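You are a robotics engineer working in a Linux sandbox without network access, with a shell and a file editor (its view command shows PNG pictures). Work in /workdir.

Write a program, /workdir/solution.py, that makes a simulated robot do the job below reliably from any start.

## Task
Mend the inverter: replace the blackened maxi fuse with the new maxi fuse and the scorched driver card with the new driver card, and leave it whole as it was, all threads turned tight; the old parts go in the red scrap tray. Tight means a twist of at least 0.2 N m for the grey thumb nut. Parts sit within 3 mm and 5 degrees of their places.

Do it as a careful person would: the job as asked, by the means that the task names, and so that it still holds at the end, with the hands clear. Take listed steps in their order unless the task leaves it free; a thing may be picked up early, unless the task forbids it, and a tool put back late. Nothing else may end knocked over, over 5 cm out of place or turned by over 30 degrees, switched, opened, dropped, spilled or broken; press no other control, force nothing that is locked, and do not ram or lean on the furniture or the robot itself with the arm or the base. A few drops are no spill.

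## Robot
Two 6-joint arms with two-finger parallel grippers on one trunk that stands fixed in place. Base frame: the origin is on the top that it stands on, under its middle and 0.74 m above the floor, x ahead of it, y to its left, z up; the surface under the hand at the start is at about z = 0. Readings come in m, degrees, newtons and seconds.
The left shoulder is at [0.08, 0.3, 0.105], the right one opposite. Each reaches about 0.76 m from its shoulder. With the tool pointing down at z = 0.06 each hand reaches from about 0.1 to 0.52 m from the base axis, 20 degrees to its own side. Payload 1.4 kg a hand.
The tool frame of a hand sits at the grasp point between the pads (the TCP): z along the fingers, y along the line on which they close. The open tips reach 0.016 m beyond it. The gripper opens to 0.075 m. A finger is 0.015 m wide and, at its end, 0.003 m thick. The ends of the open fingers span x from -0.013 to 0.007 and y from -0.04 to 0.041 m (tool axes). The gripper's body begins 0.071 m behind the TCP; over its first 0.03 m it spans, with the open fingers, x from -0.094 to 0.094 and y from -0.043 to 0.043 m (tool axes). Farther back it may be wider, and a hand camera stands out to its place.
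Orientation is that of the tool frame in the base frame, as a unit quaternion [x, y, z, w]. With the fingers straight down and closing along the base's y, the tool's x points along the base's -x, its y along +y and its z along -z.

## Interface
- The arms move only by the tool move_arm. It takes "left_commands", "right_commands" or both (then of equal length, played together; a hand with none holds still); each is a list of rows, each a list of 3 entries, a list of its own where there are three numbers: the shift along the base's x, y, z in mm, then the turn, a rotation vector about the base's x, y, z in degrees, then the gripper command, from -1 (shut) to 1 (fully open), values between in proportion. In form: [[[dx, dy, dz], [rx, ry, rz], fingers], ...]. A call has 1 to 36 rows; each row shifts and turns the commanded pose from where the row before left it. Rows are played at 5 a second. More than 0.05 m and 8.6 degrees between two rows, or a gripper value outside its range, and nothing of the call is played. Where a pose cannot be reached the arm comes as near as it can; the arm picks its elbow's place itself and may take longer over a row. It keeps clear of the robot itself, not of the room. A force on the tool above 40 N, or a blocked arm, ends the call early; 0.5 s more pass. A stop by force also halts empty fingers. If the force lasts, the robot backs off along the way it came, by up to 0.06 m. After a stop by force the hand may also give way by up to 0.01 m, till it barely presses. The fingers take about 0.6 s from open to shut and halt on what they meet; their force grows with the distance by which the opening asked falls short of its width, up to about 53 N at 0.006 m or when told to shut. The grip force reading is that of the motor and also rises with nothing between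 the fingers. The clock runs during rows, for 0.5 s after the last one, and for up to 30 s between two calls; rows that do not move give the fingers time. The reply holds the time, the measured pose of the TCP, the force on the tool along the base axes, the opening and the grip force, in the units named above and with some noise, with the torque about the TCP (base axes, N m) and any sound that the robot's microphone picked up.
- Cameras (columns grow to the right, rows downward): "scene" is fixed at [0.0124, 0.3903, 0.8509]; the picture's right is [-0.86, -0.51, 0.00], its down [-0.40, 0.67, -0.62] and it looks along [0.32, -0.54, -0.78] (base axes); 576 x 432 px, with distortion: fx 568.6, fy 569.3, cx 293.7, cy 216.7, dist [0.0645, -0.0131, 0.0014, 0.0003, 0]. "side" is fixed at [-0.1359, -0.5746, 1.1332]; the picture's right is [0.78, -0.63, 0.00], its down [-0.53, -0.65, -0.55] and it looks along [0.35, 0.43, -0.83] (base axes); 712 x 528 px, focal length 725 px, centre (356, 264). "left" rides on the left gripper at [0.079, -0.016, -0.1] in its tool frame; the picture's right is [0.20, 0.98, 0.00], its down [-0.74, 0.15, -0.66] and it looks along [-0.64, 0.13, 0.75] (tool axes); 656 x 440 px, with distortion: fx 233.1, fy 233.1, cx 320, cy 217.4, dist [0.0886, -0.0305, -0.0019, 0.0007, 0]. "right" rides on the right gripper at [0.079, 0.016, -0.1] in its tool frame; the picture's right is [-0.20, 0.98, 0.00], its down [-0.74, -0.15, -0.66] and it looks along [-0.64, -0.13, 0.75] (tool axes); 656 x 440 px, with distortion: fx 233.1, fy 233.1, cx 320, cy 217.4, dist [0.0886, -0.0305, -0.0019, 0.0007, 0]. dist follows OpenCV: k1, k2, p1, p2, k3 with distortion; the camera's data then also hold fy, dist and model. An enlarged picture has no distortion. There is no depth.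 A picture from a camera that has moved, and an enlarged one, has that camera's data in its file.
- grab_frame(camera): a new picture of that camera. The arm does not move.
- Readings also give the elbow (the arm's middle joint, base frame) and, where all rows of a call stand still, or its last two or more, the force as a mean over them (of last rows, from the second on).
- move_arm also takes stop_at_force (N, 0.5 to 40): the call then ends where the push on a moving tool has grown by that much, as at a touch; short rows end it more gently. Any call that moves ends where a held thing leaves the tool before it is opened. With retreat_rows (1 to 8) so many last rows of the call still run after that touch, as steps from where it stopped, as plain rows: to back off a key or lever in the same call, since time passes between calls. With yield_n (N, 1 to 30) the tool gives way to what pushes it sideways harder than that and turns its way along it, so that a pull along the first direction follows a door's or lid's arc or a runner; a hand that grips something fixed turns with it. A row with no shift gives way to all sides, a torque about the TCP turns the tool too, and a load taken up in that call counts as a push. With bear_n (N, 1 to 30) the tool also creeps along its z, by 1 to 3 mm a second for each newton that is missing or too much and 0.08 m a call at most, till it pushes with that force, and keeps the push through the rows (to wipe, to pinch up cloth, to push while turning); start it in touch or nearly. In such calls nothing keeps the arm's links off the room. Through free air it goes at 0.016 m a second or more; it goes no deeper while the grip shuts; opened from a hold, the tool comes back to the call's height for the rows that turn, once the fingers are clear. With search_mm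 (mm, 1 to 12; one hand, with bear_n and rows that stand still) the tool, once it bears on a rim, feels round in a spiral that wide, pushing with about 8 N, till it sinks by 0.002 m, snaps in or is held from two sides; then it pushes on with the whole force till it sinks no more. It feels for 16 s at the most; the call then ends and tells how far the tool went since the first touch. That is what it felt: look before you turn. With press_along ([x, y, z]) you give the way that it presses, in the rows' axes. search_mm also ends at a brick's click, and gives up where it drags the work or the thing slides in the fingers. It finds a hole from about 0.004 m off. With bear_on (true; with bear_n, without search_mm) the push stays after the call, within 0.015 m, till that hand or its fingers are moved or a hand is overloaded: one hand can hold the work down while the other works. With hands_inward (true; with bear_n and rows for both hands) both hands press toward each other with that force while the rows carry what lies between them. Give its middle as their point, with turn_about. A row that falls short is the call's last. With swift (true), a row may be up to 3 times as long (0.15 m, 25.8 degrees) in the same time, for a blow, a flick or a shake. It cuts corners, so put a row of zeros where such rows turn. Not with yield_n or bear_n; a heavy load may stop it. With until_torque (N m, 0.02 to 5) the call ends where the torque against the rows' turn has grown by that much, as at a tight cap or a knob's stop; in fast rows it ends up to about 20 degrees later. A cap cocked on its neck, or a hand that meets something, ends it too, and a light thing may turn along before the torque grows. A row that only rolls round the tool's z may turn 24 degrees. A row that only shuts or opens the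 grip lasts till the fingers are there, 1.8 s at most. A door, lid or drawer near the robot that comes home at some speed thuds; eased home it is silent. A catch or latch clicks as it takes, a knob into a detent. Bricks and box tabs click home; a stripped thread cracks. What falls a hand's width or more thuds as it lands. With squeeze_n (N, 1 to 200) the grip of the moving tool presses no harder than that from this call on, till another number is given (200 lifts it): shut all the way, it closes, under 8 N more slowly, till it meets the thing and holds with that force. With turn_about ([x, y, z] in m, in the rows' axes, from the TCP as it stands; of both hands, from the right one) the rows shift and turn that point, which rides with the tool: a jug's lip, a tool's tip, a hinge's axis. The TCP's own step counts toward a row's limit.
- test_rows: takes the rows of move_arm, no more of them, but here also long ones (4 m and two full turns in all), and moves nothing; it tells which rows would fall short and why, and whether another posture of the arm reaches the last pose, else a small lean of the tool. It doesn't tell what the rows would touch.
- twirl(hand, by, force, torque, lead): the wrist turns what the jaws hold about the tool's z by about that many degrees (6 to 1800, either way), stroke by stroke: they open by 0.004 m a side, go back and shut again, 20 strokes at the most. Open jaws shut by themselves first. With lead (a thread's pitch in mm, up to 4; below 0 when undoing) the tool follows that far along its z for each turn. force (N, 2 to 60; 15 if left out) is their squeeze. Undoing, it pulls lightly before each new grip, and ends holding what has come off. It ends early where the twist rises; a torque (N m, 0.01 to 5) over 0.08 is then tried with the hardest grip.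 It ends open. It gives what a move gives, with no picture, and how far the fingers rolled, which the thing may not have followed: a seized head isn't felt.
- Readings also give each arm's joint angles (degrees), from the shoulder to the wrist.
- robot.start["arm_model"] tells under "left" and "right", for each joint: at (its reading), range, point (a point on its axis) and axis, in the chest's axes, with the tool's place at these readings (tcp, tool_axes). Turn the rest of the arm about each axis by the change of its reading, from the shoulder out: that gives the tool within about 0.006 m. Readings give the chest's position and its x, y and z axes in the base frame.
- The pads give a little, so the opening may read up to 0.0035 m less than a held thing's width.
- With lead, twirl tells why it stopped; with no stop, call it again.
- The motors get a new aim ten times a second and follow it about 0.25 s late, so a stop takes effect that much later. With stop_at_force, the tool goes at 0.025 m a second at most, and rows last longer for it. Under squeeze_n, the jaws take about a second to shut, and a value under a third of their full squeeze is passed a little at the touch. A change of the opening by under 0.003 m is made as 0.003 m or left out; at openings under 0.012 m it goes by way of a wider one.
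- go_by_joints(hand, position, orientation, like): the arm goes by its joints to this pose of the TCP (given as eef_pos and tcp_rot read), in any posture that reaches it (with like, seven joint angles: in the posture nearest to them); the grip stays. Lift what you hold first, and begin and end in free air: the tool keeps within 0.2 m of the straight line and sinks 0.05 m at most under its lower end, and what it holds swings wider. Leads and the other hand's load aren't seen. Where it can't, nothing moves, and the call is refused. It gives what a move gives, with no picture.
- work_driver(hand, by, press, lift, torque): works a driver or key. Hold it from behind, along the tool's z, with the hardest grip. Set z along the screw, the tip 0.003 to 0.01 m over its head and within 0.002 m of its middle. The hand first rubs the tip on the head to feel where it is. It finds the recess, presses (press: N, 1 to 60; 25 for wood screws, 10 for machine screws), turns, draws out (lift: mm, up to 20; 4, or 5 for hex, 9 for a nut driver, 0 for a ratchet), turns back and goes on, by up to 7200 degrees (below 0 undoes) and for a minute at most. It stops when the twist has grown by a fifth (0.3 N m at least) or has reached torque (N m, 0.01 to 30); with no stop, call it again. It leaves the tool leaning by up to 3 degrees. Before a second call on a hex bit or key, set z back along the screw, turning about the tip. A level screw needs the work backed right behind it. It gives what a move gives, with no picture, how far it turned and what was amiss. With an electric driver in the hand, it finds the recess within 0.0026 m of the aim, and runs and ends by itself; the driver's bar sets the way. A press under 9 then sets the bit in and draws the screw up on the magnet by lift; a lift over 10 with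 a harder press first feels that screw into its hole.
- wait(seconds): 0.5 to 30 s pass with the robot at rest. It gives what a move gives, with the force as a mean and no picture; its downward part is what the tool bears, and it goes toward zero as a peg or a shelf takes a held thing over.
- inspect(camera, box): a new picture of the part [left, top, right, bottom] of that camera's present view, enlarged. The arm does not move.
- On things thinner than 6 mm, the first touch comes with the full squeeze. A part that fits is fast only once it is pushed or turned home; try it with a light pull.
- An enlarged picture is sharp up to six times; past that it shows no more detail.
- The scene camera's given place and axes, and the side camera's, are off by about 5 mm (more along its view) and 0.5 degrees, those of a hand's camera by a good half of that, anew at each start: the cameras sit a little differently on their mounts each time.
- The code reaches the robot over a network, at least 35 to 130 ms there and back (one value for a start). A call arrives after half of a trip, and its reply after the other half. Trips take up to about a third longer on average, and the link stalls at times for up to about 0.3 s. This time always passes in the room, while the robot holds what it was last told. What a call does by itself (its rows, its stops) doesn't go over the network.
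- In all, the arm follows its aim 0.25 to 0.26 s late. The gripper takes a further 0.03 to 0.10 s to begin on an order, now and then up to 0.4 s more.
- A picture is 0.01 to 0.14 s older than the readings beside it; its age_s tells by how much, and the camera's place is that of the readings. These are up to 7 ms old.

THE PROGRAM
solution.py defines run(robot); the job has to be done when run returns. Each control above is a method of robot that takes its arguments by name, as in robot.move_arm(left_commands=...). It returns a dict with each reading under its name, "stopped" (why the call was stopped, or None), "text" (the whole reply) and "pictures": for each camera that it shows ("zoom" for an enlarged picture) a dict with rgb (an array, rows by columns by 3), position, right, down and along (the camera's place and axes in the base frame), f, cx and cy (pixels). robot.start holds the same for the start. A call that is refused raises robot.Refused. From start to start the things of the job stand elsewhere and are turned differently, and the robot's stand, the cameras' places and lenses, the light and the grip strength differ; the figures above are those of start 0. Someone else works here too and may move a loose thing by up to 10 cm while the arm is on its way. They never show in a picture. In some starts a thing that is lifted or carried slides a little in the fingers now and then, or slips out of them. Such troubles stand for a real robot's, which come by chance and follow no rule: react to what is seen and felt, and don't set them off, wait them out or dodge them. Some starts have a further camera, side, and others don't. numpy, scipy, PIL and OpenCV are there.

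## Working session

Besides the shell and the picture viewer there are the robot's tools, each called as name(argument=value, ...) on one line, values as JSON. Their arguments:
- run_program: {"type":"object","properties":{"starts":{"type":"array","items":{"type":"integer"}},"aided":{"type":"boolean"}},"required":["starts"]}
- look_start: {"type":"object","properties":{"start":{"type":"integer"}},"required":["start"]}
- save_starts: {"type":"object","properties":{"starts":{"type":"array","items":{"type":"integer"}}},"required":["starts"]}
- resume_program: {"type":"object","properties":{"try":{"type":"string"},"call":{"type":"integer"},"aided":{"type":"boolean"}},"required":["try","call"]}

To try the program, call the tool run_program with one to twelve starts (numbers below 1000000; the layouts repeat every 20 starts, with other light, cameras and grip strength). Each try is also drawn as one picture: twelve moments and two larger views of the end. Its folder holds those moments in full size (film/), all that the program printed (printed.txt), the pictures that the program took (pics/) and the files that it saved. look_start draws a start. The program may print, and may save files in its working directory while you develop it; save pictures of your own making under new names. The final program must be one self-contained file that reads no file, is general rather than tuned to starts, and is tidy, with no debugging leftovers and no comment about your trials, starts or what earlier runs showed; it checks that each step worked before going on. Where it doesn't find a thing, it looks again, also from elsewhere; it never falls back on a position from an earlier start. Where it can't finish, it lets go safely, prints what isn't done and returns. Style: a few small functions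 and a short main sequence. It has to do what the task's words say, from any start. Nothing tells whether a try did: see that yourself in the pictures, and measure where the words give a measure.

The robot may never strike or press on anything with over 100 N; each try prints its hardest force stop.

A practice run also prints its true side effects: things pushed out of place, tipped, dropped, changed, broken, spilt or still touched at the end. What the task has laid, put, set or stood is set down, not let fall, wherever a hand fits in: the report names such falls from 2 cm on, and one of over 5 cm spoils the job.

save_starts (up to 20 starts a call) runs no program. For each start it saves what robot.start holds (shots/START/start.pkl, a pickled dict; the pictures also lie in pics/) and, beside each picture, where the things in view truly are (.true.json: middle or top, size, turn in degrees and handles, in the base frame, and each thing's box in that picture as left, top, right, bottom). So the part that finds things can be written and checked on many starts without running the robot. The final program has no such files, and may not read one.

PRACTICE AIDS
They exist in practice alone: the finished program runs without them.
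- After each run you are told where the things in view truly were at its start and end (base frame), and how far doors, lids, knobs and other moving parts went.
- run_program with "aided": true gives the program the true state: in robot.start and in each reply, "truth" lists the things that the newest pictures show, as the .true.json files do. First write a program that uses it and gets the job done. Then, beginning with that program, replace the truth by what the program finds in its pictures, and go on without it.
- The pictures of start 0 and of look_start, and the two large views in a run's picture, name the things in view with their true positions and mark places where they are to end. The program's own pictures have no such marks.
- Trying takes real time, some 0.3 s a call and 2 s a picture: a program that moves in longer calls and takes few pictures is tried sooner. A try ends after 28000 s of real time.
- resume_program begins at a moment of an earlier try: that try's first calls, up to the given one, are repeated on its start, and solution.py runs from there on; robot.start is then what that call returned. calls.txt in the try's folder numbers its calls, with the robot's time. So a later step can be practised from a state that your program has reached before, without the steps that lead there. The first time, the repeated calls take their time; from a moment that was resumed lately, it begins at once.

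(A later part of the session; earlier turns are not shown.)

View /tmp/m.png

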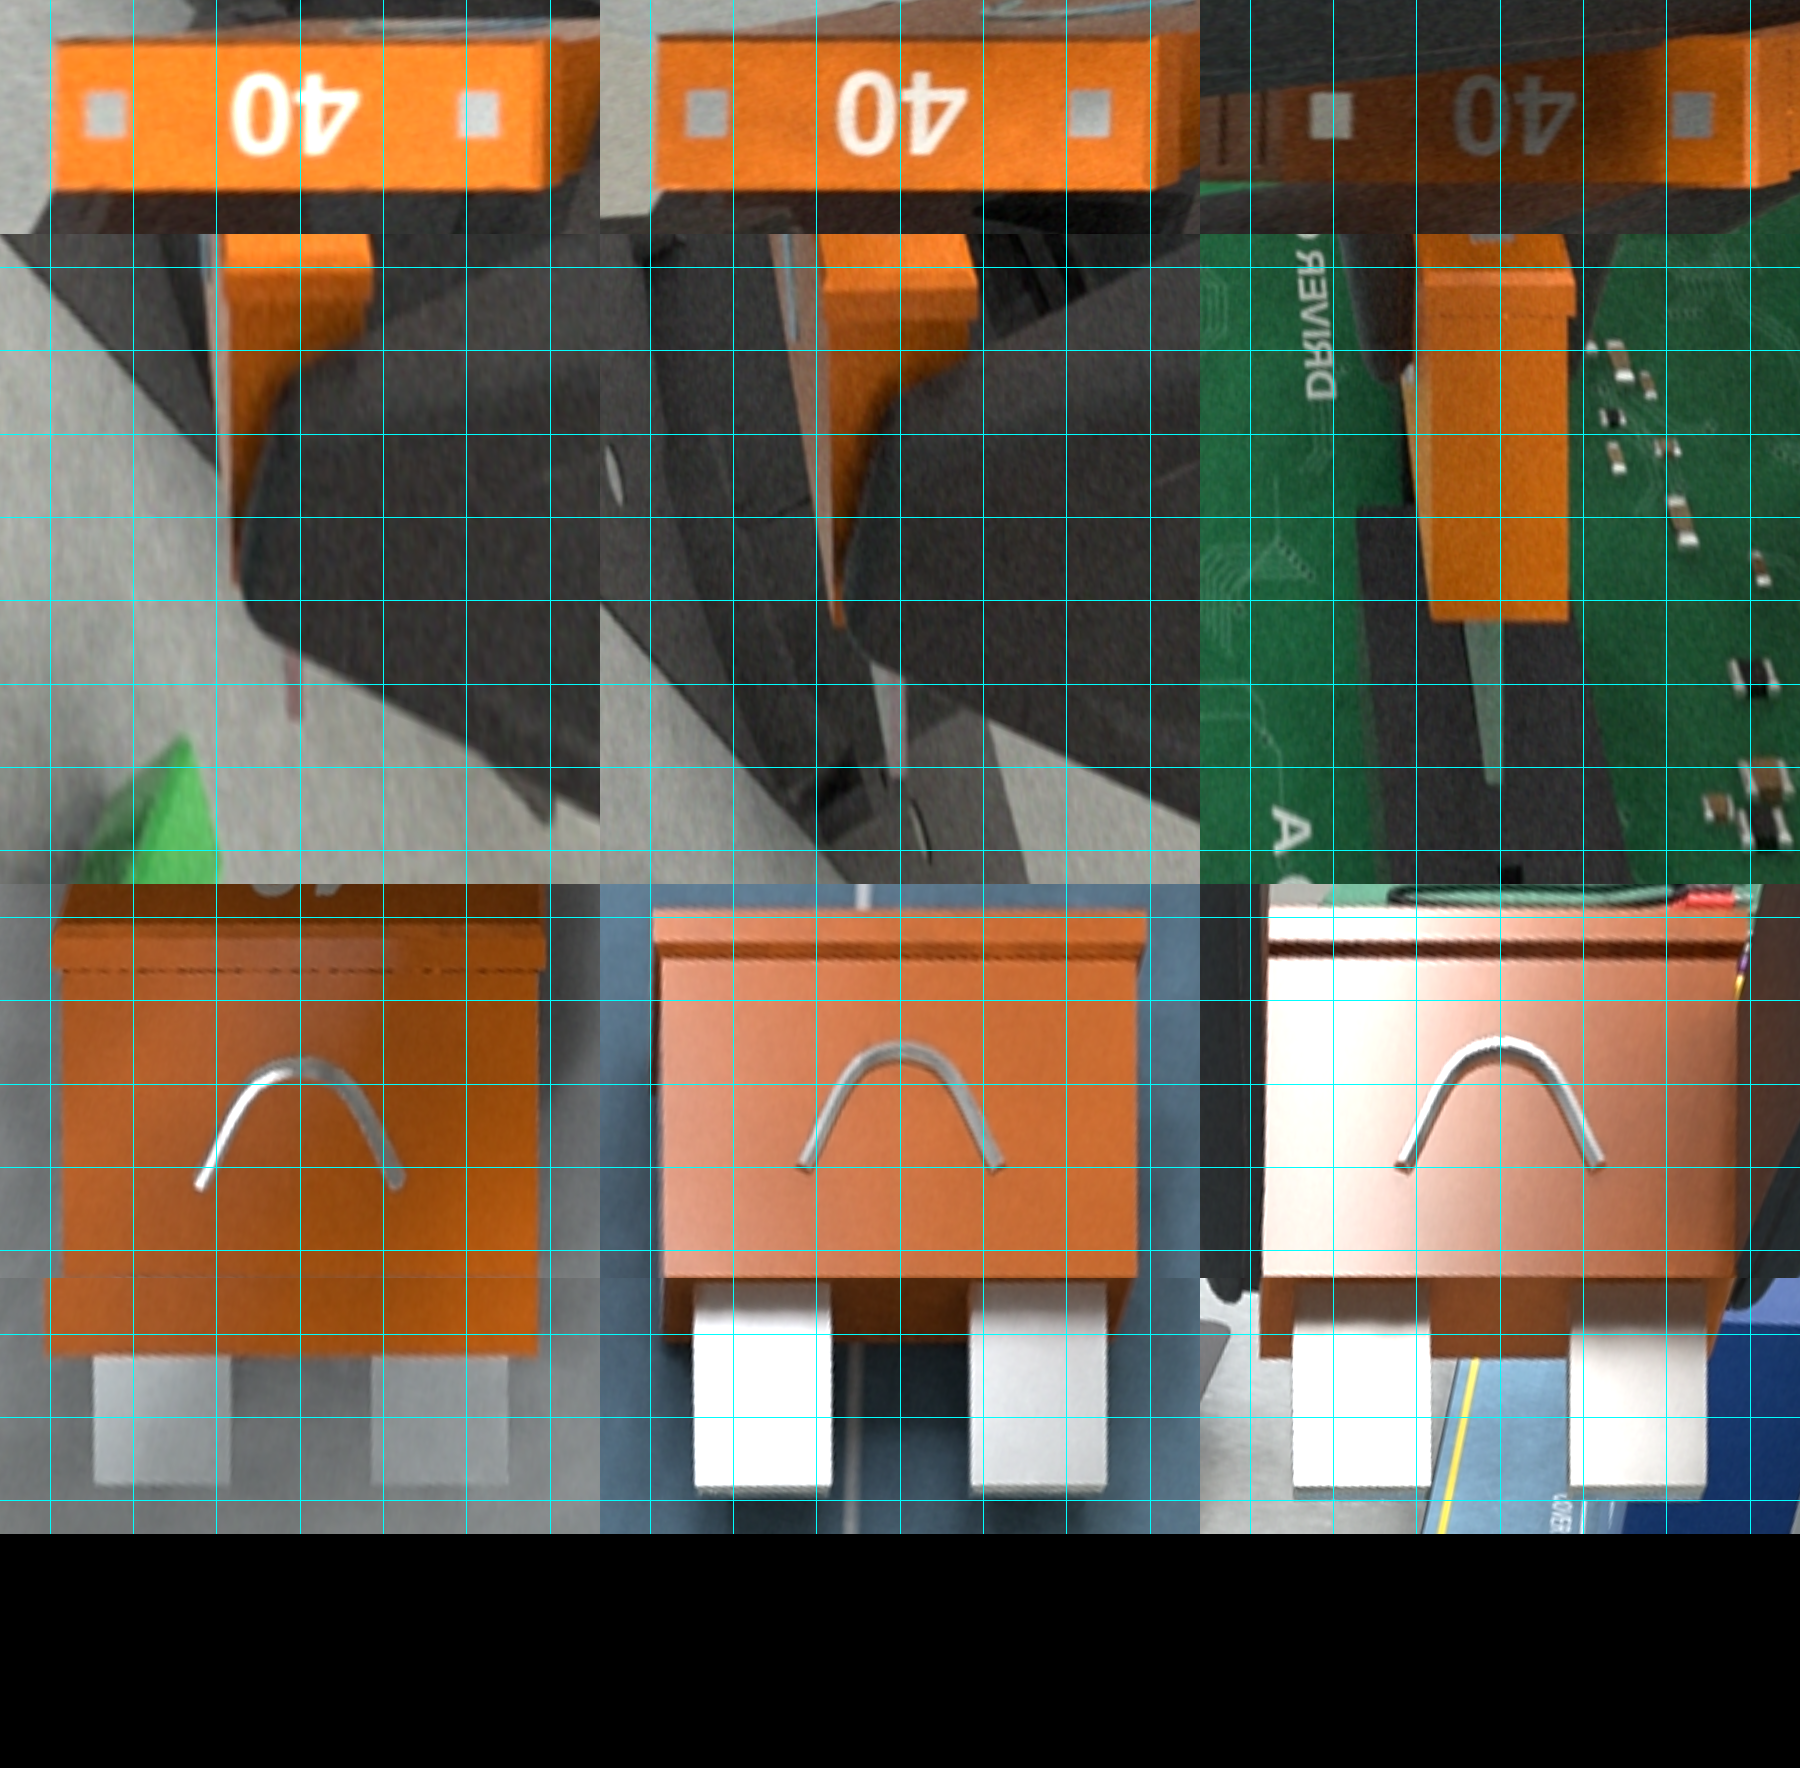

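```bash
cd /workdir; cat dev/core.py
```

```text
import functools
import itertools

import cv2
import numpy as np
from scipy.optimize import least_squares
from scipy.spatial import ConvexHull
from scipy.spatial.transform import Rotation

# ---------------------------------------------------------------- geometry (mm, degrees)

X, Y, Z = np.eye(3)


def turn(vector):
    return cv2.Rodrigues(np.radians(np.array(vector, float)))[0]


def angles(rotation):
    return np.degrees(Rotation.from_matrix(rotation).as_rotvec())


def pose(place=(0, 0, 0), rotation=np.eye(3)):
    result = np.eye(4)
    result[:3, :3], result[:3, 3] = rotation, place
    return result


def twist(six):
    return pose(six[:3], turn(six[3:]))


def untwist(frame):
    return np.r_[frame[:3, 3], angles(frame[:3, :3])]


def inv(frame):
    return pose(-frame[:3, :3].T @ frame[:3, 3], frame[:3, :3].T)


def apply(frame, points):
    return np.asarray(points, float) @ frame[:3, :3].T + frame[:3, 3]


def shifted(frame, by):
    return pose(frame[:3, 3] + by, frame[:3, :3])


def tool(place, yaw=0, pitch=0):
    """Fingers down with the camera behind them, leaned forward by pitch, then headed along yaw."""
    return pose(place, turn(Z * yaw) @ turn(Y * (180 - pitch)))


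def heading(vector):
    return np.degrees(np.arctan2(vector[1], vector[0]))


def wrap(angle, period=360):
    return (angle + period / 2) % period - period / 2


norm = np.linalg.norm

# ---------------------------------------------------------------- the arm's kinematics

LOW = np.array([-148, -88, 2, -88, 2, -118.])
HIGH = np.array([173, 118, 175, 88, 178, 118.])
UPPER_ARM, FOREARM, WRIST, TOOL = 264., np.array([245., 0, 60]), 74., np.array([44, 0, 166.4])
DEAD_BAND = np.outer([-1, 1], [.38, .8, .65, .52, .6, .6])
PLAY = np.array([.17, .04, .03, .06, .1, .14])
STIFFNESS = np.radians([80, 80, 80, 10, 10, 10])
SAFE = 138
APEX = np.array([7., 0, 13])


def forward(side, q):
    """Tool pose in the frame of the arm's foot; side is 1 for the right arm and -1 for the left."""
    rotation = turn(Z * side * q[0])
    place = rotation @ (20 * X)
    for pitch, link in ((q[1], UPPER_ARM * Z), (q[2] - 90, FOREARM), (q[3], WRIST * X)):
        rotation = rotation @ turn(Y * pitch)
        place = place + rotation @ link
    rotation = rotation @ turn(Z * side * (90 - q[4])) @ turn(X * side * q[5]) @ turn(Y * 90)
    return pose(place + rotation @ TOOL, rotation)


def inverse(side, frame):
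    """Joint angles for a tool pose; beyond the arm's length the elbow is put outside its range."""
    wrist = apply(frame, -TOOL)
    yaw = heading(wrist)
    local = turn(-Z * yaw) @ frame[:3, :3]
    pitch = np.degrees(np.arctan2(-local[2, 2], local[0, 2]))
    bend = np.degrees(np.arcsin(np.clip(local[1, 2], -1, 1)))
    joint = np.array([norm(wrist[:2]) - 20, 0, wrist[2]]) - turn(Y * pitch) @ (WRIST * X)
    cosine = (UPPER_ARM ** 2 + joint @ joint - FOREARM @ FOREARM) / (2 * UPPER_ARM * norm(joint))
    shoulder = np.degrees(np.arctan2(joint[0], joint[2]) - np.arccos(np.clip(cosine, -1, 1)))
    fore = joint - turn(Y * shoulder) @ (UPPER_ARM * Z)
    slope = np.degrees(np.arctan2(FOREARM[2], FOREARM[0]) - np.arctan2(fore[2], fore[0]))
    rest = (turn(Y * pitch) @ turn(Z * bend)).T @ local
    elbow = slope - shoulder + 90 - 1000 * max(0, abs(cosine) - 1)
    return np.array([side * yaw, shoulder, elbow, wrap(pitch - slope), 90 - side * bend, side * heading(rest[1:, 1])])


def margin(q):
    return min((q - LOW).min(), (HIGH - q).min())

# ---------------------------------------------------------------- pictures


class Picture:
    def __init__(self, data):
        self.rgb = data['rgb'].astype(np.float32)
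        self.size = np.array(self.rgb.shape[1::-1])
        self.focal = np.array([data['f'], data.get('fy', data['f'])])
        self.centre = np.array([data['cx'], data['cy']])
        self.dist = np.array(data.get('dist', np.zeros(5)), float)
        axes = Rotation.from_matrix(np.array([data['right'], data['down'], data['along']]).T)
        self.frame = pose(1000 * np.array(data['position']), axes.as_matrix())

    def pixels(self, local):
        depth = np.maximum(local[..., 2], 1e-3)
        x, y = np.clip(local[..., 0] / depth, -3, 3), np.clip(local[..., 1] / depth, -3, 3)
        k1, k2, p1, p2 = self.dist[:4]
        r = np.minimum(x * x + y * y, 3)
        k = 1 + k1 * r + k2 * r * r
        return np.stack([x * k + 2 * p1 * x * y + p2 * (r + 2 * x * x),
                         y * k + 2 * p2 * x * y + p1 * (r + 2 * y * y)], -1) * self.focal + self.centre

    def project(self, points):
        return self.pixels(apply(inv(self.frame), points))

    def inside(self, pixels, border=3):
        return ((pixels > border) & (pixels < self.size - 1 - border)).all(-1)

    def rays(self, pixels):
        flat = (np.reshape(pixels, (-1, 1, 2)).astype(float) - self.centre) / self.focal
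        flat = cv2.undistortPoints(flat, np.eye(3), self.dist)[:, 0]
        return np.c_[flat, np.ones(len(flat))]

    def on_level(self, pixels, height):
        rays = self.rays(pixels) @ self.frame[:3, :3].T
        return self.frame[:3, 3] + rays * ((height - self.frame[2, 3]) / rays[:, 2])[:, None]


def sample(image, pixels):
    pixels = pixels.astype(np.float32)
    return cv2.remap(image, pixels[..., 0], pixels[..., 1], cv2.INTER_LINEAR)


def blur(image, sigma):
    return cv2.GaussianBlur(image, (0, 0), sigma)

# ---------------------------------------------------------------- fitting wire models to pictures


def line(start, end, step=2., trim=0.):
    """Points along a line, each with the line's direction."""
    start, end = np.array(start, float), np.array(end, float)
    length = norm(end - start)
    count = max(1, int((length - 2 * trim) / step))
    along = trim + (np.arange(count) + .5) * (length - 2 * trim) / count
    return np.c_[start + along[:, None] * (end - start) / length, np.tile((end - start) / length, (count, 1))]


def rectangle(x0, x1, y0, y1, z, step=2., trim=0.):
    corners = [(x0, y0, z), (x1, y0, z), (x1, y1, z), (x0, y1, z)]
    return np.vstack([line(corners[k - 1], corners[k], step, trim) for k in range(4)])


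def circle(centre, radius, count=24):
    angle = np.arange(count) * 2 * np.pi / count
    return np.c_[centre + radius * np.c_[np.cos(angle), np.sin(angle), 0 * angle],
                 -np.sin(angle), np.cos(angle), 0 * angle]


def outline(picture, view, wires):
    """Where the wires fall in the picture, their normals there, and which are in view."""
    local = apply(view, wires[:, :3])
    pixels = picture.pixels(local)
    along = picture.pixels(local + .3 * wires[:, 3:6] @ view[:3, :3].T) - pixels
    along /= norm(along, axis=1, keepdims=True) + 1e-9
    seen = picture.inside(pixels) & (local[:, 2] > 20) & (norm(local[:, :2], axis=1) < 1.7 * local[:, 2])
    return pixels, along[:, ::-1] * [-1, 1], seen


def peaks(profile, offsets, least):
    """Offset of each row's best peak, nearer ones preferred, and whether it is strong enough."""
    rows = np.arange(len(profile))
    best = np.argmax(profile * (1 - .4 * abs(offsets) / offsets[-1]), 1)
    inner = np.clip(best, 2, len(offsets) - 3)
    before, peak, after = profile[rows, inner - 2], profile[rows, inner], profile[rows, inner + 2]
    fine = np.clip((before - after) / np.minimum(before - 2 * peak + after, -1e-6), -2, 2)
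    return offsets[inner] + fine * (offsets[1] - offsets[0]), (best == inner) & (peak > least) & (before * after > 0)


def fit(picture, start, spread, match, reaches, noise=.5, change=np.zeros(6)):
    """Refine a model's pose in the camera frame. spread is the covariance of a twist in the model's axes.

    match(view, reach) gives model points, the pixels that they were found at, and the normals there.
    Returns the twist, its covariance and the number of points that agree.
    """
    prior = np.linalg.inv(spread)
    for reach in reaches:
        points, found, normals = match(start @ twist(change), reach)
        scale = max(reach / 5, noise)
        for _ in range(4):
            view = start @ twist(change)
            local = apply(view, points)
            pixels = picture.pixels(local)
            miss = ((pixels - found) * normals).sum(1)
            pull = ((picture.pixels(local + .01 * view[:3, :3].T[:, None]) - pixels) * normals).sum(2).T / .01
            slopes = np.c_[pull @ turn(change[3:]).T, np.radians(np.cross(points, pull))]
            weights = 1 / (scale * (1 + (miss / scale) ** 2)) ** 2
            information = slopes.T @ (slopes * weights[:, None]) + prior
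            change = change - np.linalg.solve(information, slopes.T @ (weights * miss) + prior @ change)
    return change, np.linalg.inv(information), int((abs(miss) < 1.5 * scale).sum())


BOARD_LINES = np.vstack(
    [rectangle(*sides, 8, 4, 6) for sides in ((-110, 210, -380, 380), (-80, 56, 142, 348), (86, 190, 167, 323),
                                             (-20, 84, -287, -143), (-79, -45, -273, -137))]
    + [circle((118, y, 8), 15) for y in (-84, -28, 28, 84)])


def painted_lines(picture):
    """How much each pixel looks like a light line on the blue board."""
    smooth = blur(picture.rgb, .6)
    width = 2 * int(picture.focal[0] / 75) + 1
    ground = cv2.morphologyEx(smooth, cv2.MORPH_OPEN, np.ones((width, width), np.uint8))
    red, green, blue = ground.transpose(2, 0, 1) + 1
    board = (red < .93 * green) & (red > .5 * green) & (blue > .98 * green) & (blue < 1.35 * green) & (green > 45)
    return (smooth[..., 0] - red + 1) / (green + 20) * cv2.dilate(board.astype(np.uint8), None)


def match_board(picture, lines, origin):
    wires = BOARD_LINES.copy()
    wires[:, :3], wires[:, 3:] = apply(origin, wires[:, :3]), wires[:, 3:] @ origin[:3, :3].T
    border = (abs(BOARD_LINES[:, 0] - 50) == 160) | (abs(BOARD_LINES[:, 1]) == 380)

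    def match(view, reach):
        pixels, normals, seen = outline(picture, view, wires)
        aside = picture.pixels(apply(view, wires[:, :3] + np.cross(wires[:, 3:], origin[:3, 2]))) - pixels
        if reach < 4:
            seen &= abs((aside * normals).sum(1)) > np.where(border, .75, .35)
        offsets = np.arange(-reach, reach + .1, .5)
        offset, strong = peaks(sample(lines, pixels[:, None] + normals[:, None] * offsets[:, None]), offsets, .07)
        return wires[seen & strong, :3], (pixels + normals * offset[:, None])[seen & strong], normals[seen & strong]
    return match


def likely_turns(picture, lines, span):
    """Turns of the camera that lay the board's lines best on those in the picture."""
    nearness = np.exp(-cv2.distanceTransform((lines < .12).astype(np.uint8), cv2.DIST_L2, 3) ** 2 / 18)
    view = inv(picture.frame)
    local = apply(view, BOARD_LINES[outline(picture, view, BOARD_LINES)[2], :3][::3])
    steps = np.arange(-span, span + .1)
    turns = Rotation.from_rotvec(np.stack(np.meshgrid(steps, steps, steps[::2]), -1).reshape(-1, 3), degrees=True)
    score = sample(nearness, picture.pixels(local @ turns.as_matrix())).sum(1)
    return [pose(rotation=turns[k].as_matrix()) for k in np.argsort(-score)[:6]]


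def plan_view(picture, image, xs, ys, height):
    """An image of a picture's size, laid flat on a level; its rows run along x and its columns along y."""
    return sample(image, picture.project(np.stack(np.broadcast_arrays(xs[:, None], ys, height), -1)))


def find_board(picture):
    """The board's level pose as a fixed camera has it, that camera's pose on the board, and the points that agree."""
    lines, xs, ys = painted_lines(picture), np.arange(-100, 900, 4), np.arange(-800, 900, 4)
    seen = blur(np.minimum(plan_view(picture, lines, xs, ys, 8), .2), 1)
    seen, found = seen - blur(seen, 4), []
    for yaw in range(-45, 46):
        cells = np.round(BOARD_LINES[:, :3] @ turn(Z * yaw).T / 4).astype(int)[:, :2]
        low = cells.min(0)
        pattern = np.zeros(cells.max(0) - low + 1, np.float32)
        pattern[tuple((cells - low).T)] = 1
        _, score, _, (column, row) = cv2.minMaxLoc(cv2.matchTemplate(seen, pattern, cv2.TM_CCORR))
        found.append((score, yaw, xs[row] - 4 * low[0], ys[column] - 4 * low[1]))
    _, yaw, x, y = max(found)
    board = pose((x, y, 0), turn(Z * yaw))
    change, _, count = fit(picture, inv(picture.frame) @ board, np.diag(np.square([10, 10, 6, .6, .6, 2])),
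                           match_board(picture, lines, np.eye(4)), (6, 4, 3, 2))
    board = board @ twist(change)
    return pose(board[:3, 3] * (X + Y), turn(Z * heading(board[:3, 0]))), inv(board) @ picture.frame, count


def tinted(picture, hues, least):
    """Mask of the pixels whose hue lies in a range and whose saturation is above least."""
    hue, saturation, value = cv2.cvtColor(blur(picture.rgb, .7), cv2.COLOR_RGB2HSV).transpose(2, 0, 1)
    return ((hue - hues[0]) % 360 < hues[1] - hues[0]) & (saturation > least) & (value > 30)


def patches(picture, mask, height):
    """The patches of a mask, each as the points of its rim on a level, the largest first."""
    rims = cv2.findContours(mask.astype(np.uint8), cv2.RETR_EXTERNAL, cv2.CHAIN_APPROX_NONE)[0]
    rims = [picture.on_level(rim, height)[:, :2].astype(np.float32) for rim in rims
            if len(rim) > 12 and (picture.rays(rim) @ picture.frame[2, :3]).max() < -.2]
    return sorted(rims, key=cv2.contourArea, reverse=True)

# ---------------------------------------------------------------- keeping clear


class Solid:
    """The convex hull of some points."""

    def __init__(self, points):
        self.points, self.hull = points, ConvexHull(points)
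        planes = np.unique(self.hull.equations.round(4), axis=0)
        self.normals, self.offsets = planes[:, :3].T, planes[:, 3]

    def distance(self, points):
        return (points @ self.normals + self.offsets).max(-1)

    def hides(self, points, eye):
        slopes = (eye - points) @ self.normals + 1e-9
        crossings = -(points @ self.normals + self.offsets + .05) / slopes
        return np.where(slopes < 0, crossings, 0).max(1) < np.where(slopes > 0, crossings, 1).min(1)

    def wires(self, step):
        """Points along the edges, each with the edge's direction and the normals of the faces beside it."""
        faces, normals, wires = self.hull.simplices, self.hull.equations[:, :3], []
        for one, others in enumerate(self.hull.neighbors):
            for other in others[(others > one) & (normals[others] @ normals[one] < .999)]:
                points = line(*self.points[np.intersect1d(faces[one], faces[other])], step)
                wires.append(np.c_[points, np.tile(np.r_[normals[one], normals[other]], (len(points), 1))])
        return np.vstack(wires)


def block(x, y, top, bottom, radius=0., bevel=0.):
    """Points on an upright block with half sides x and y, its corners rounded and its rims bevelled."""
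    return np.array([(a * (x - radius + (radius - inset) * np.cos(angle)), b * (y - radius + (radius - inset) * np.sin(angle)), z)
                     for z, inset in {(top, bevel), (top - bevel, 0), (bottom + bevel, 0), (bottom, bevel)}
< truncated lines 334-402 >
...orce']
        if before is not None:
            self.slack = np.clip(self.slack + self.q - before, -PLAY, PLAY)
            keep = np.r_[np.ones(18), np.full(6, np.exp(-norm(self.q - before) / 120))]
            self.errors = self.errors * keep
            self.band = DEAD_BAND + (self.band - DEAD_BAND) * keep[-1]
            self.doubt = self.doubt * np.outer(keep, keep) + np.diag((1 - keep ** 2) * self.SPREAD ** 2)
        self.bring_load()

    def bring_load(self):
        if self.load:
            self.load.frame = self.true() @ self.held

    def true(self, q=None, errors=None):
        q, errors = self.q if q is None else q, self.errors if errors is None else errors
        arm = forward(self.side, q - np.clip(self.slack + q - self.q, -PLAY, PLAY) + errors[:6])
        return self.placed @ twist(errors[6:12]) @ arm @ twist(errors[12:18] + errors[18:])

    def joints(self, frame):
        """Motor angles for a true pose, before the gears' play."""
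        arm = inv(self.placed @ twist(self.errors[6:12])) @ frame @ inv(twist(self.errors[12:18] + self.errors[18:]))
        return inverse(self.side, arm) - self.errors[:6]

    @property
    def base(self):
        return self.placed @ inv(self.foot)

    @property
    def place(self):
        return self.true()[:3, 3]

    # ---- moving

    def commands(self, path):
        """Commands that draw the joints along a path, each leading by the joint's play and dead band."""
        lead, slack, last, result = self.command - self.q, self.slack, self.q - self.slack, []
        for q in path:
            lead = np.clip(lead + 15 * (q - last), *self.band)
            slack = np.clip(slack + 3 * (q - last), -PLAY, PLAY)
            result.append(q + slack + lead)
            last = q
        return result

    def play(self, commands, rest=2, first=0, **options):
        """Send joint commands as rows of the tool's pose; returns why the arm stopped early, if it did."""
        still = [[0, 0, 0], [0, 0, 0], self.grip]
        rows, before, scale = [still] * first, forward(self.side, self.command), 3 if options.get('swift') else 1
        for self.command in np.clip(np.reshape(commands, (-1, 6)), LOW + .5, HIGH - .5):
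            after = forward(self.side, self.command)
            shift, rotation = after[:3, 3] - before[:3, 3], angles(after[:3, :3] @ before[:3, :3].T)
            parts = int(max(norm(shift) / 48, norm(rotation) / 8.4) / scale) + 1
            rows += [[(shift / parts).tolist(), (rotation / parts).tolist(), self.grip]] * parts
            before = after
        rows += [still] * rest
        for begin in range(0, len(rows), 36):
            self.read(self.robot.move_arm(**{self.name + '_commands': rows[begin:begin + 36]}, **options))
            stopped = self.reply['stopped'] or 'out of reach' in self.reply['text']
            if stopped:
                self.relax()
                return stopped

    def relax(self):
        """Make the arm's command the pose that it has."""
        self.command, reading = self.q, self.foot @ forward(self.side, self.q)
        try:
            self.read(self.robot.go_by_joints(hand=self.name, position=(reading[:3, 3] / 1000).tolist(),
                                              orientation=Rotation.from_matrix(reading[:3, :3]).as_quat().tolist()))
        except self.robot.Refused:
            pass

    def levers(self, q):
        """How far the tool goes for a degree of each joint."""
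        links = [self.true(q + unit)[:3, 3] - self.true(q - unit)[:3, 3] for unit in np.eye(6)]
        return np.array(links) / 2 / (1 - PLAY)[:, None]

    def strain(self, q, force):
        """How far the command has to lie beyond the joint angles q for the tool to push with a force."""
        return np.degrees(self.levers(q)) @ force / 1000 / STIFFNESS

    def follow(self, path, force=None, **options):
        """Follow a path of joint angles, bearing on something with a force if one is given."""
        strains = [0 if force is None else self.strain(q, force) for q in path]
        if self.play([command + strain for command, strain in zip(self.commands(path), strains)], **options):
            raise Failed(f'the {self.name} arm was stopped on its way')

    def push(self, force, path=(), **options):
        """Follow a path, and then press with a force."""
        links = path[-1] if len(path) else self.q - self.slack
        strain = self.strain(links, force)
        *commands, last = self.commands([*path, links + np.clip(strain, -.1, .1)])
        return self.play(commands + [last + strain], **options)

    def let_up(self):
        """Stop pressing."""
        self.play(self.q + self.band.mean(0), rest=1)

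    def bearing(self, place):
        return heading(place - self.placed[:3, 3])

    def eased(self, frame):
        """A tool pose leaned outward as little as the wrist's range asks for."""
        across = turn(Z * self.bearing(frame[:3, 3])) @ Y
        for _ in range(12):
            q = self.joints(frame)
            excess = 8 if q[2] < LOW[2] else min(q[3] - HIGH[3] + 3.5, 16) / 2
            if excess < .1:
                break
            frame = pose(frame[:3, 3], turn(-across * excess) @ frame[:3, :3])
        return frame

    def room(self, frame):
        return margin(self.joints(frame))

    def shape(self, frame, width):
        """Points on the hand and on the wrist's motor, which stands out from it."""
        wrist = apply(frame, -TOOL)
        across = turn(Z * self.bearing(wrist)) @ Y
        out = np.cross(frame[:3, 2], across) / norm(np.cross(frame[:3, 2], across))
        motor = np.array([(x, y, z) for x in (-25, 10, 45) for y in (-35, 0, 35) for z in (60, 100)])
        return np.vstack([apply(frame, np.vstack(hand_shape(width))), wrist + motor @ [np.cross(out, across), across, out]])

    def solids(self, frame, width):
        return [Solid(apply(frame, points)) for points in hand_shape(width)]

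    def fingers(self, frame):
        return [apply(frame, finger(self.width, side, (16, 8, -8, -30, -45))) for side in (-1, 1)]

    def clearance(self, frame, width, obstacles):
        """The gap between the hand at a pose and the obstacles or the robot itself."""
        q, points = self.joints(frame), self.shape(frame, width)
        shoulder = self.placed @ pose(rotation=turn(Z * self.side * q[0])) @ pose(20 * X, turn(Y * q[1]))
        body = [Rod(apply(self.placed, [-105 * Z, 10 * Z]), 42), Rod(apply(shoulder, [0 * Z, UPPER_ARM * Z]), 43),
                Rod(apply(self.base, [-40 * Z, 25 * Z]), 60), Rod(apply(self.base, [0 * Z, 75 * Z]), 46),
                Rod(apply(self.base, [(0, 0, 90), (-170, 0, 600)]), 28)]
        return min(obstacle.distance(points).min() for obstacle in body + obstacles)

    def choose(self, options, obstacles, enough=8.):
        """Of options (cost, opening, poses, ...), the one in reach with the most clearance for its cost."""
        best, chosen = -np.inf, None
        for option in sorted(options, key=lambda option: option[0]):
            cost, width, frames = option[:3]
            if enough - cost > best and min(map(self.room, frames)) > 3:
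                gap = min(self.clearance(frame, width, obstacles) for frame in frames)
                if gap > 0 and min(gap, enough) - cost > best:
                    best, chosen = min(gap, enough) - cost, option
        if chosen is None:
            raise Failed(f'the {self.name} hand has no room')
        self.gap = best + chosen[0]
        return chosen[1:]

    def swing(self, frame, step=7.):
        """Travel through free air, joint by joint but without sinking on the way."""
        frame, start, height = self.eased(frame), self.q - self.slack, self.place[2]
        goal = np.clip(self.joints(frame), LOW + 2, HIGH - 2)
        count = int(max(abs(goal - start)[:5].max(), abs(goal - start)[5] / 2, norm(frame[:3, 3] - self.place) / 5) / step) + 1
        path = []
        for part in np.arange(1, count + 1) / count:
            between = self.true(start + part * (goal - start))
            between[2, 3] = max(between[2, 3], height + part * (frame[2, 3] - height))
            path.append(self.joints(self.eased(between)))
        self.follow(path[:-1] + [goal], swift=True)

    def glide(self, frame, step=10., **options):
        """Move in a straight line, by about step mm a row."""
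        start = self.true()
        shift, rotation = frame[:3, 3] - start[:3, 3], angles(frame[:3, :3] @ start[:3, :3].T)
        count = int(max(norm(shift), 2 * norm(rotation)) / step) + 1
        frames = [pose(start[:3, 3] + part * shift, turn(part * rotation) @ start[:3, :3])
                  for part in np.arange(1, count + 1) / count]
        self.follow([self.joints(self.eased(frame)) for frame in frames], **options)

    def rise(self, height, step=15.):
        if self.place[2] < height - 5:
            self.glide(shifted(self.true(), Z * (height - self.place[2])), step, rest=0)

    def travel(self, frame, height=SAFE):
        """Go up, over and down to a pose."""
        self.rise(height)
        self.swing(shifted(frame, Z * max(0, height - frame[2, 3])))
        if frame[2, 3] < height:
            self.glide(frame, 15)

    def settle(self, frame, within=.6, square=.7):
        """Come to rest at a pose in free air, learning on the way how far each joint trails its command."""
        frame = self.eased(frame)
        for _ in range(7):
            before, links, miss = self.q, self.q - self.slack, frame[:3, 3] - self.place
            if norm(angles(frame[:3, :3] @ self.true()[:3, :3].T)) > square:
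                change = self.joints(frame) - links
            elif norm(miss) > within:
                levers = self.levers(self.q)[:3]
                change = np.r_[np.linalg.solve(levers.T, miss), 0, 0, 0]
                change[:3] *= abs(change[:3]) * norm(levers, axis=1) > .25
            else:
                return True
            self.follow([links + change])
            lag = self.command - self.q + .1 * np.sign(change) * (abs(self.q - before) < .02)
            self.band = np.clip(np.where([change < -.02, change > .02], lag, self.band), DEAD_BAND - 1.2, DEAD_BAND + 1.2)
        return False

    def opening(self, width):
        """Set the opening that the next rows ask for."""
        self.grip = float(np.clip(width / 37.5 - 1, -1, 1))

    def jaws(self, width):
        self.opening(width)
        self.play([], rest=1)

    # ---- seeing

    def picture(self, box=None):
        reply = self.robot.grab_frame(camera=self.name) if box is None else self.robot.inspect(camera=self.name, box=box)
        picture = Picture(next(iter(reply['pictures'].values())))
        picture.frame = self.true() @ self.mount
        return picture

    def zoom(self, point, radius):
        """An enlarged picture of what lies within radius of a point."""
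        self.lens.frame = self.true() @ self.mount
        half = np.clip(radius * self.lens.focal[0] / apply(inv(self.lens.frame), point)[2], 36, 215)
        half = half * self.lens.size / self.lens.size[1]
        middle = np.clip(self.lens.project(point), half, self.lens.size - half)
        return self.picture([int(value) for value in np.r_[middle - half, middle + half]])

    def learn(self, change, covariance, slopes):
        """Take in a tool twist that a picture gave."""
        spread = slopes @ self.doubt @ slopes.T
        gain = self.doubt @ slopes.T @ np.linalg.inv(spread)
        wanted = self.true() @ twist(change)
        for _ in range(3):
            self.errors = self.errors + gain @ untwist(inv(self.true()) @ wanted)
        self.doubt = self.doubt - gain @ (spread - covariance) @ gain.T
        self.bring_load()

    def slopes(self):
        back = inv(self.true())
        return np.stack([untwist(back @ self.true(errors=self.errors + .01 * unit)) for unit in np.eye(24)], 1) / .01

    def locate(self):
        """Find the hand's true pose from the board's lines; returns the picture."""
        picture, slopes = self.picture(), self.slopes()
        lines, spread = painted_lines(picture), slopes @ self.doubt @ slopes.T
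        starts = [np.eye(4)] + (likely_turns(picture, lines, 8) if spread[3:, 3:].trace() > 2 else [])
        fits = []
        for start in starts:
            frame = picture.frame @ start @ inv(self.mount)
            change, covariance, count = fit(picture, inv(self.mount), spread, match_board(picture, lines, inv(frame)),
                                            (8, 5, 3, 2))
            fits.append((count, frame @ inv(twist(change)), covariance))
        self.count, frame, covariance = max(fits, key=lambda entry: entry[0])
        self.surprise = untwist(inv(self.true()) @ frame)
        if self.count > 80:
            self.learn(self.surprise, covariance, slopes)
        picture.frame = self.true() @ self.mount
        return picture

    def fingertips(self):
        """Rays from the camera to the two fingertips."""
        picture = self.picture([232, 140, 408, 258])
        bright, found = blur(picture.rgb, .8).max(2), []
        for side in (-1, 1):
            x, y = picture.pixels(apply(inv(self.mount), [5, side * (self.width / 2 + 1), 16])).astype(int)
            left, top = max(x - 45, 0), max(y - 45, 0)
            patch = bright[top:y + 45, left:x + 45]
            dark = patch < .6 * np.percentile(patch, 4) + .4 * min(np.percentile(patch[:15], 20), 2.5 * np.percentile(patch, 4))
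            dark = cv2.morphologyEx(dark.astype(np.uint8), cv2.MORPH_OPEN, cv2.getStructuringElement(cv2.MORPH_ELLIPSE, (5, 5)))
            _, labels, stats, _ = cv2.connectedComponentsWithStats(dark)
            rows, columns = np.nonzero(labels == 1 + stats[1:, 4].argmax())
            widths = np.bincount(rows)
            share = np.clip(150 - np.cumsum(widths) + widths, 0, widths) / np.maximum(widths, 1)
            found.append([np.average(columns, weights=share[rows]) + left, np.average(rows, weights=share[rows]) + top])
        return picture.rays(np.array(found))[:, :2]

    def calibrate(self):
        """Find where the camera sits on the hand, from its view of the fingertips over the bare board."""
        views = []
        for width in (75, 50, 25):
            self.jaws(width)
            views.append((self.width, self.fingertips()))

        def mount(five):
            return pose(self.mount[:3, 3] + five[:3], turn([five[3], 0, five[4]]) @ self.mount[:3, :3])

        def misses(five):
            tips = np.array([apply(inv(mount(five)), APEX + np.outer([-1, 1], Y) * (width / 2 + 1.57)) for width, _ in views])
            return np.r_[140 * (tips[..., :2] / tips[..., 2:] - [rays for _, rays in views]).ravel(), .03 * five[3:]]

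        result = least_squares(misses, np.zeros(5))
        self.cal = np.r_[result.x, abs(result.fun).max()]
        if abs(result.fun).max() > .4:
            return False
        self.mount = mount(result.x)
        return True
```

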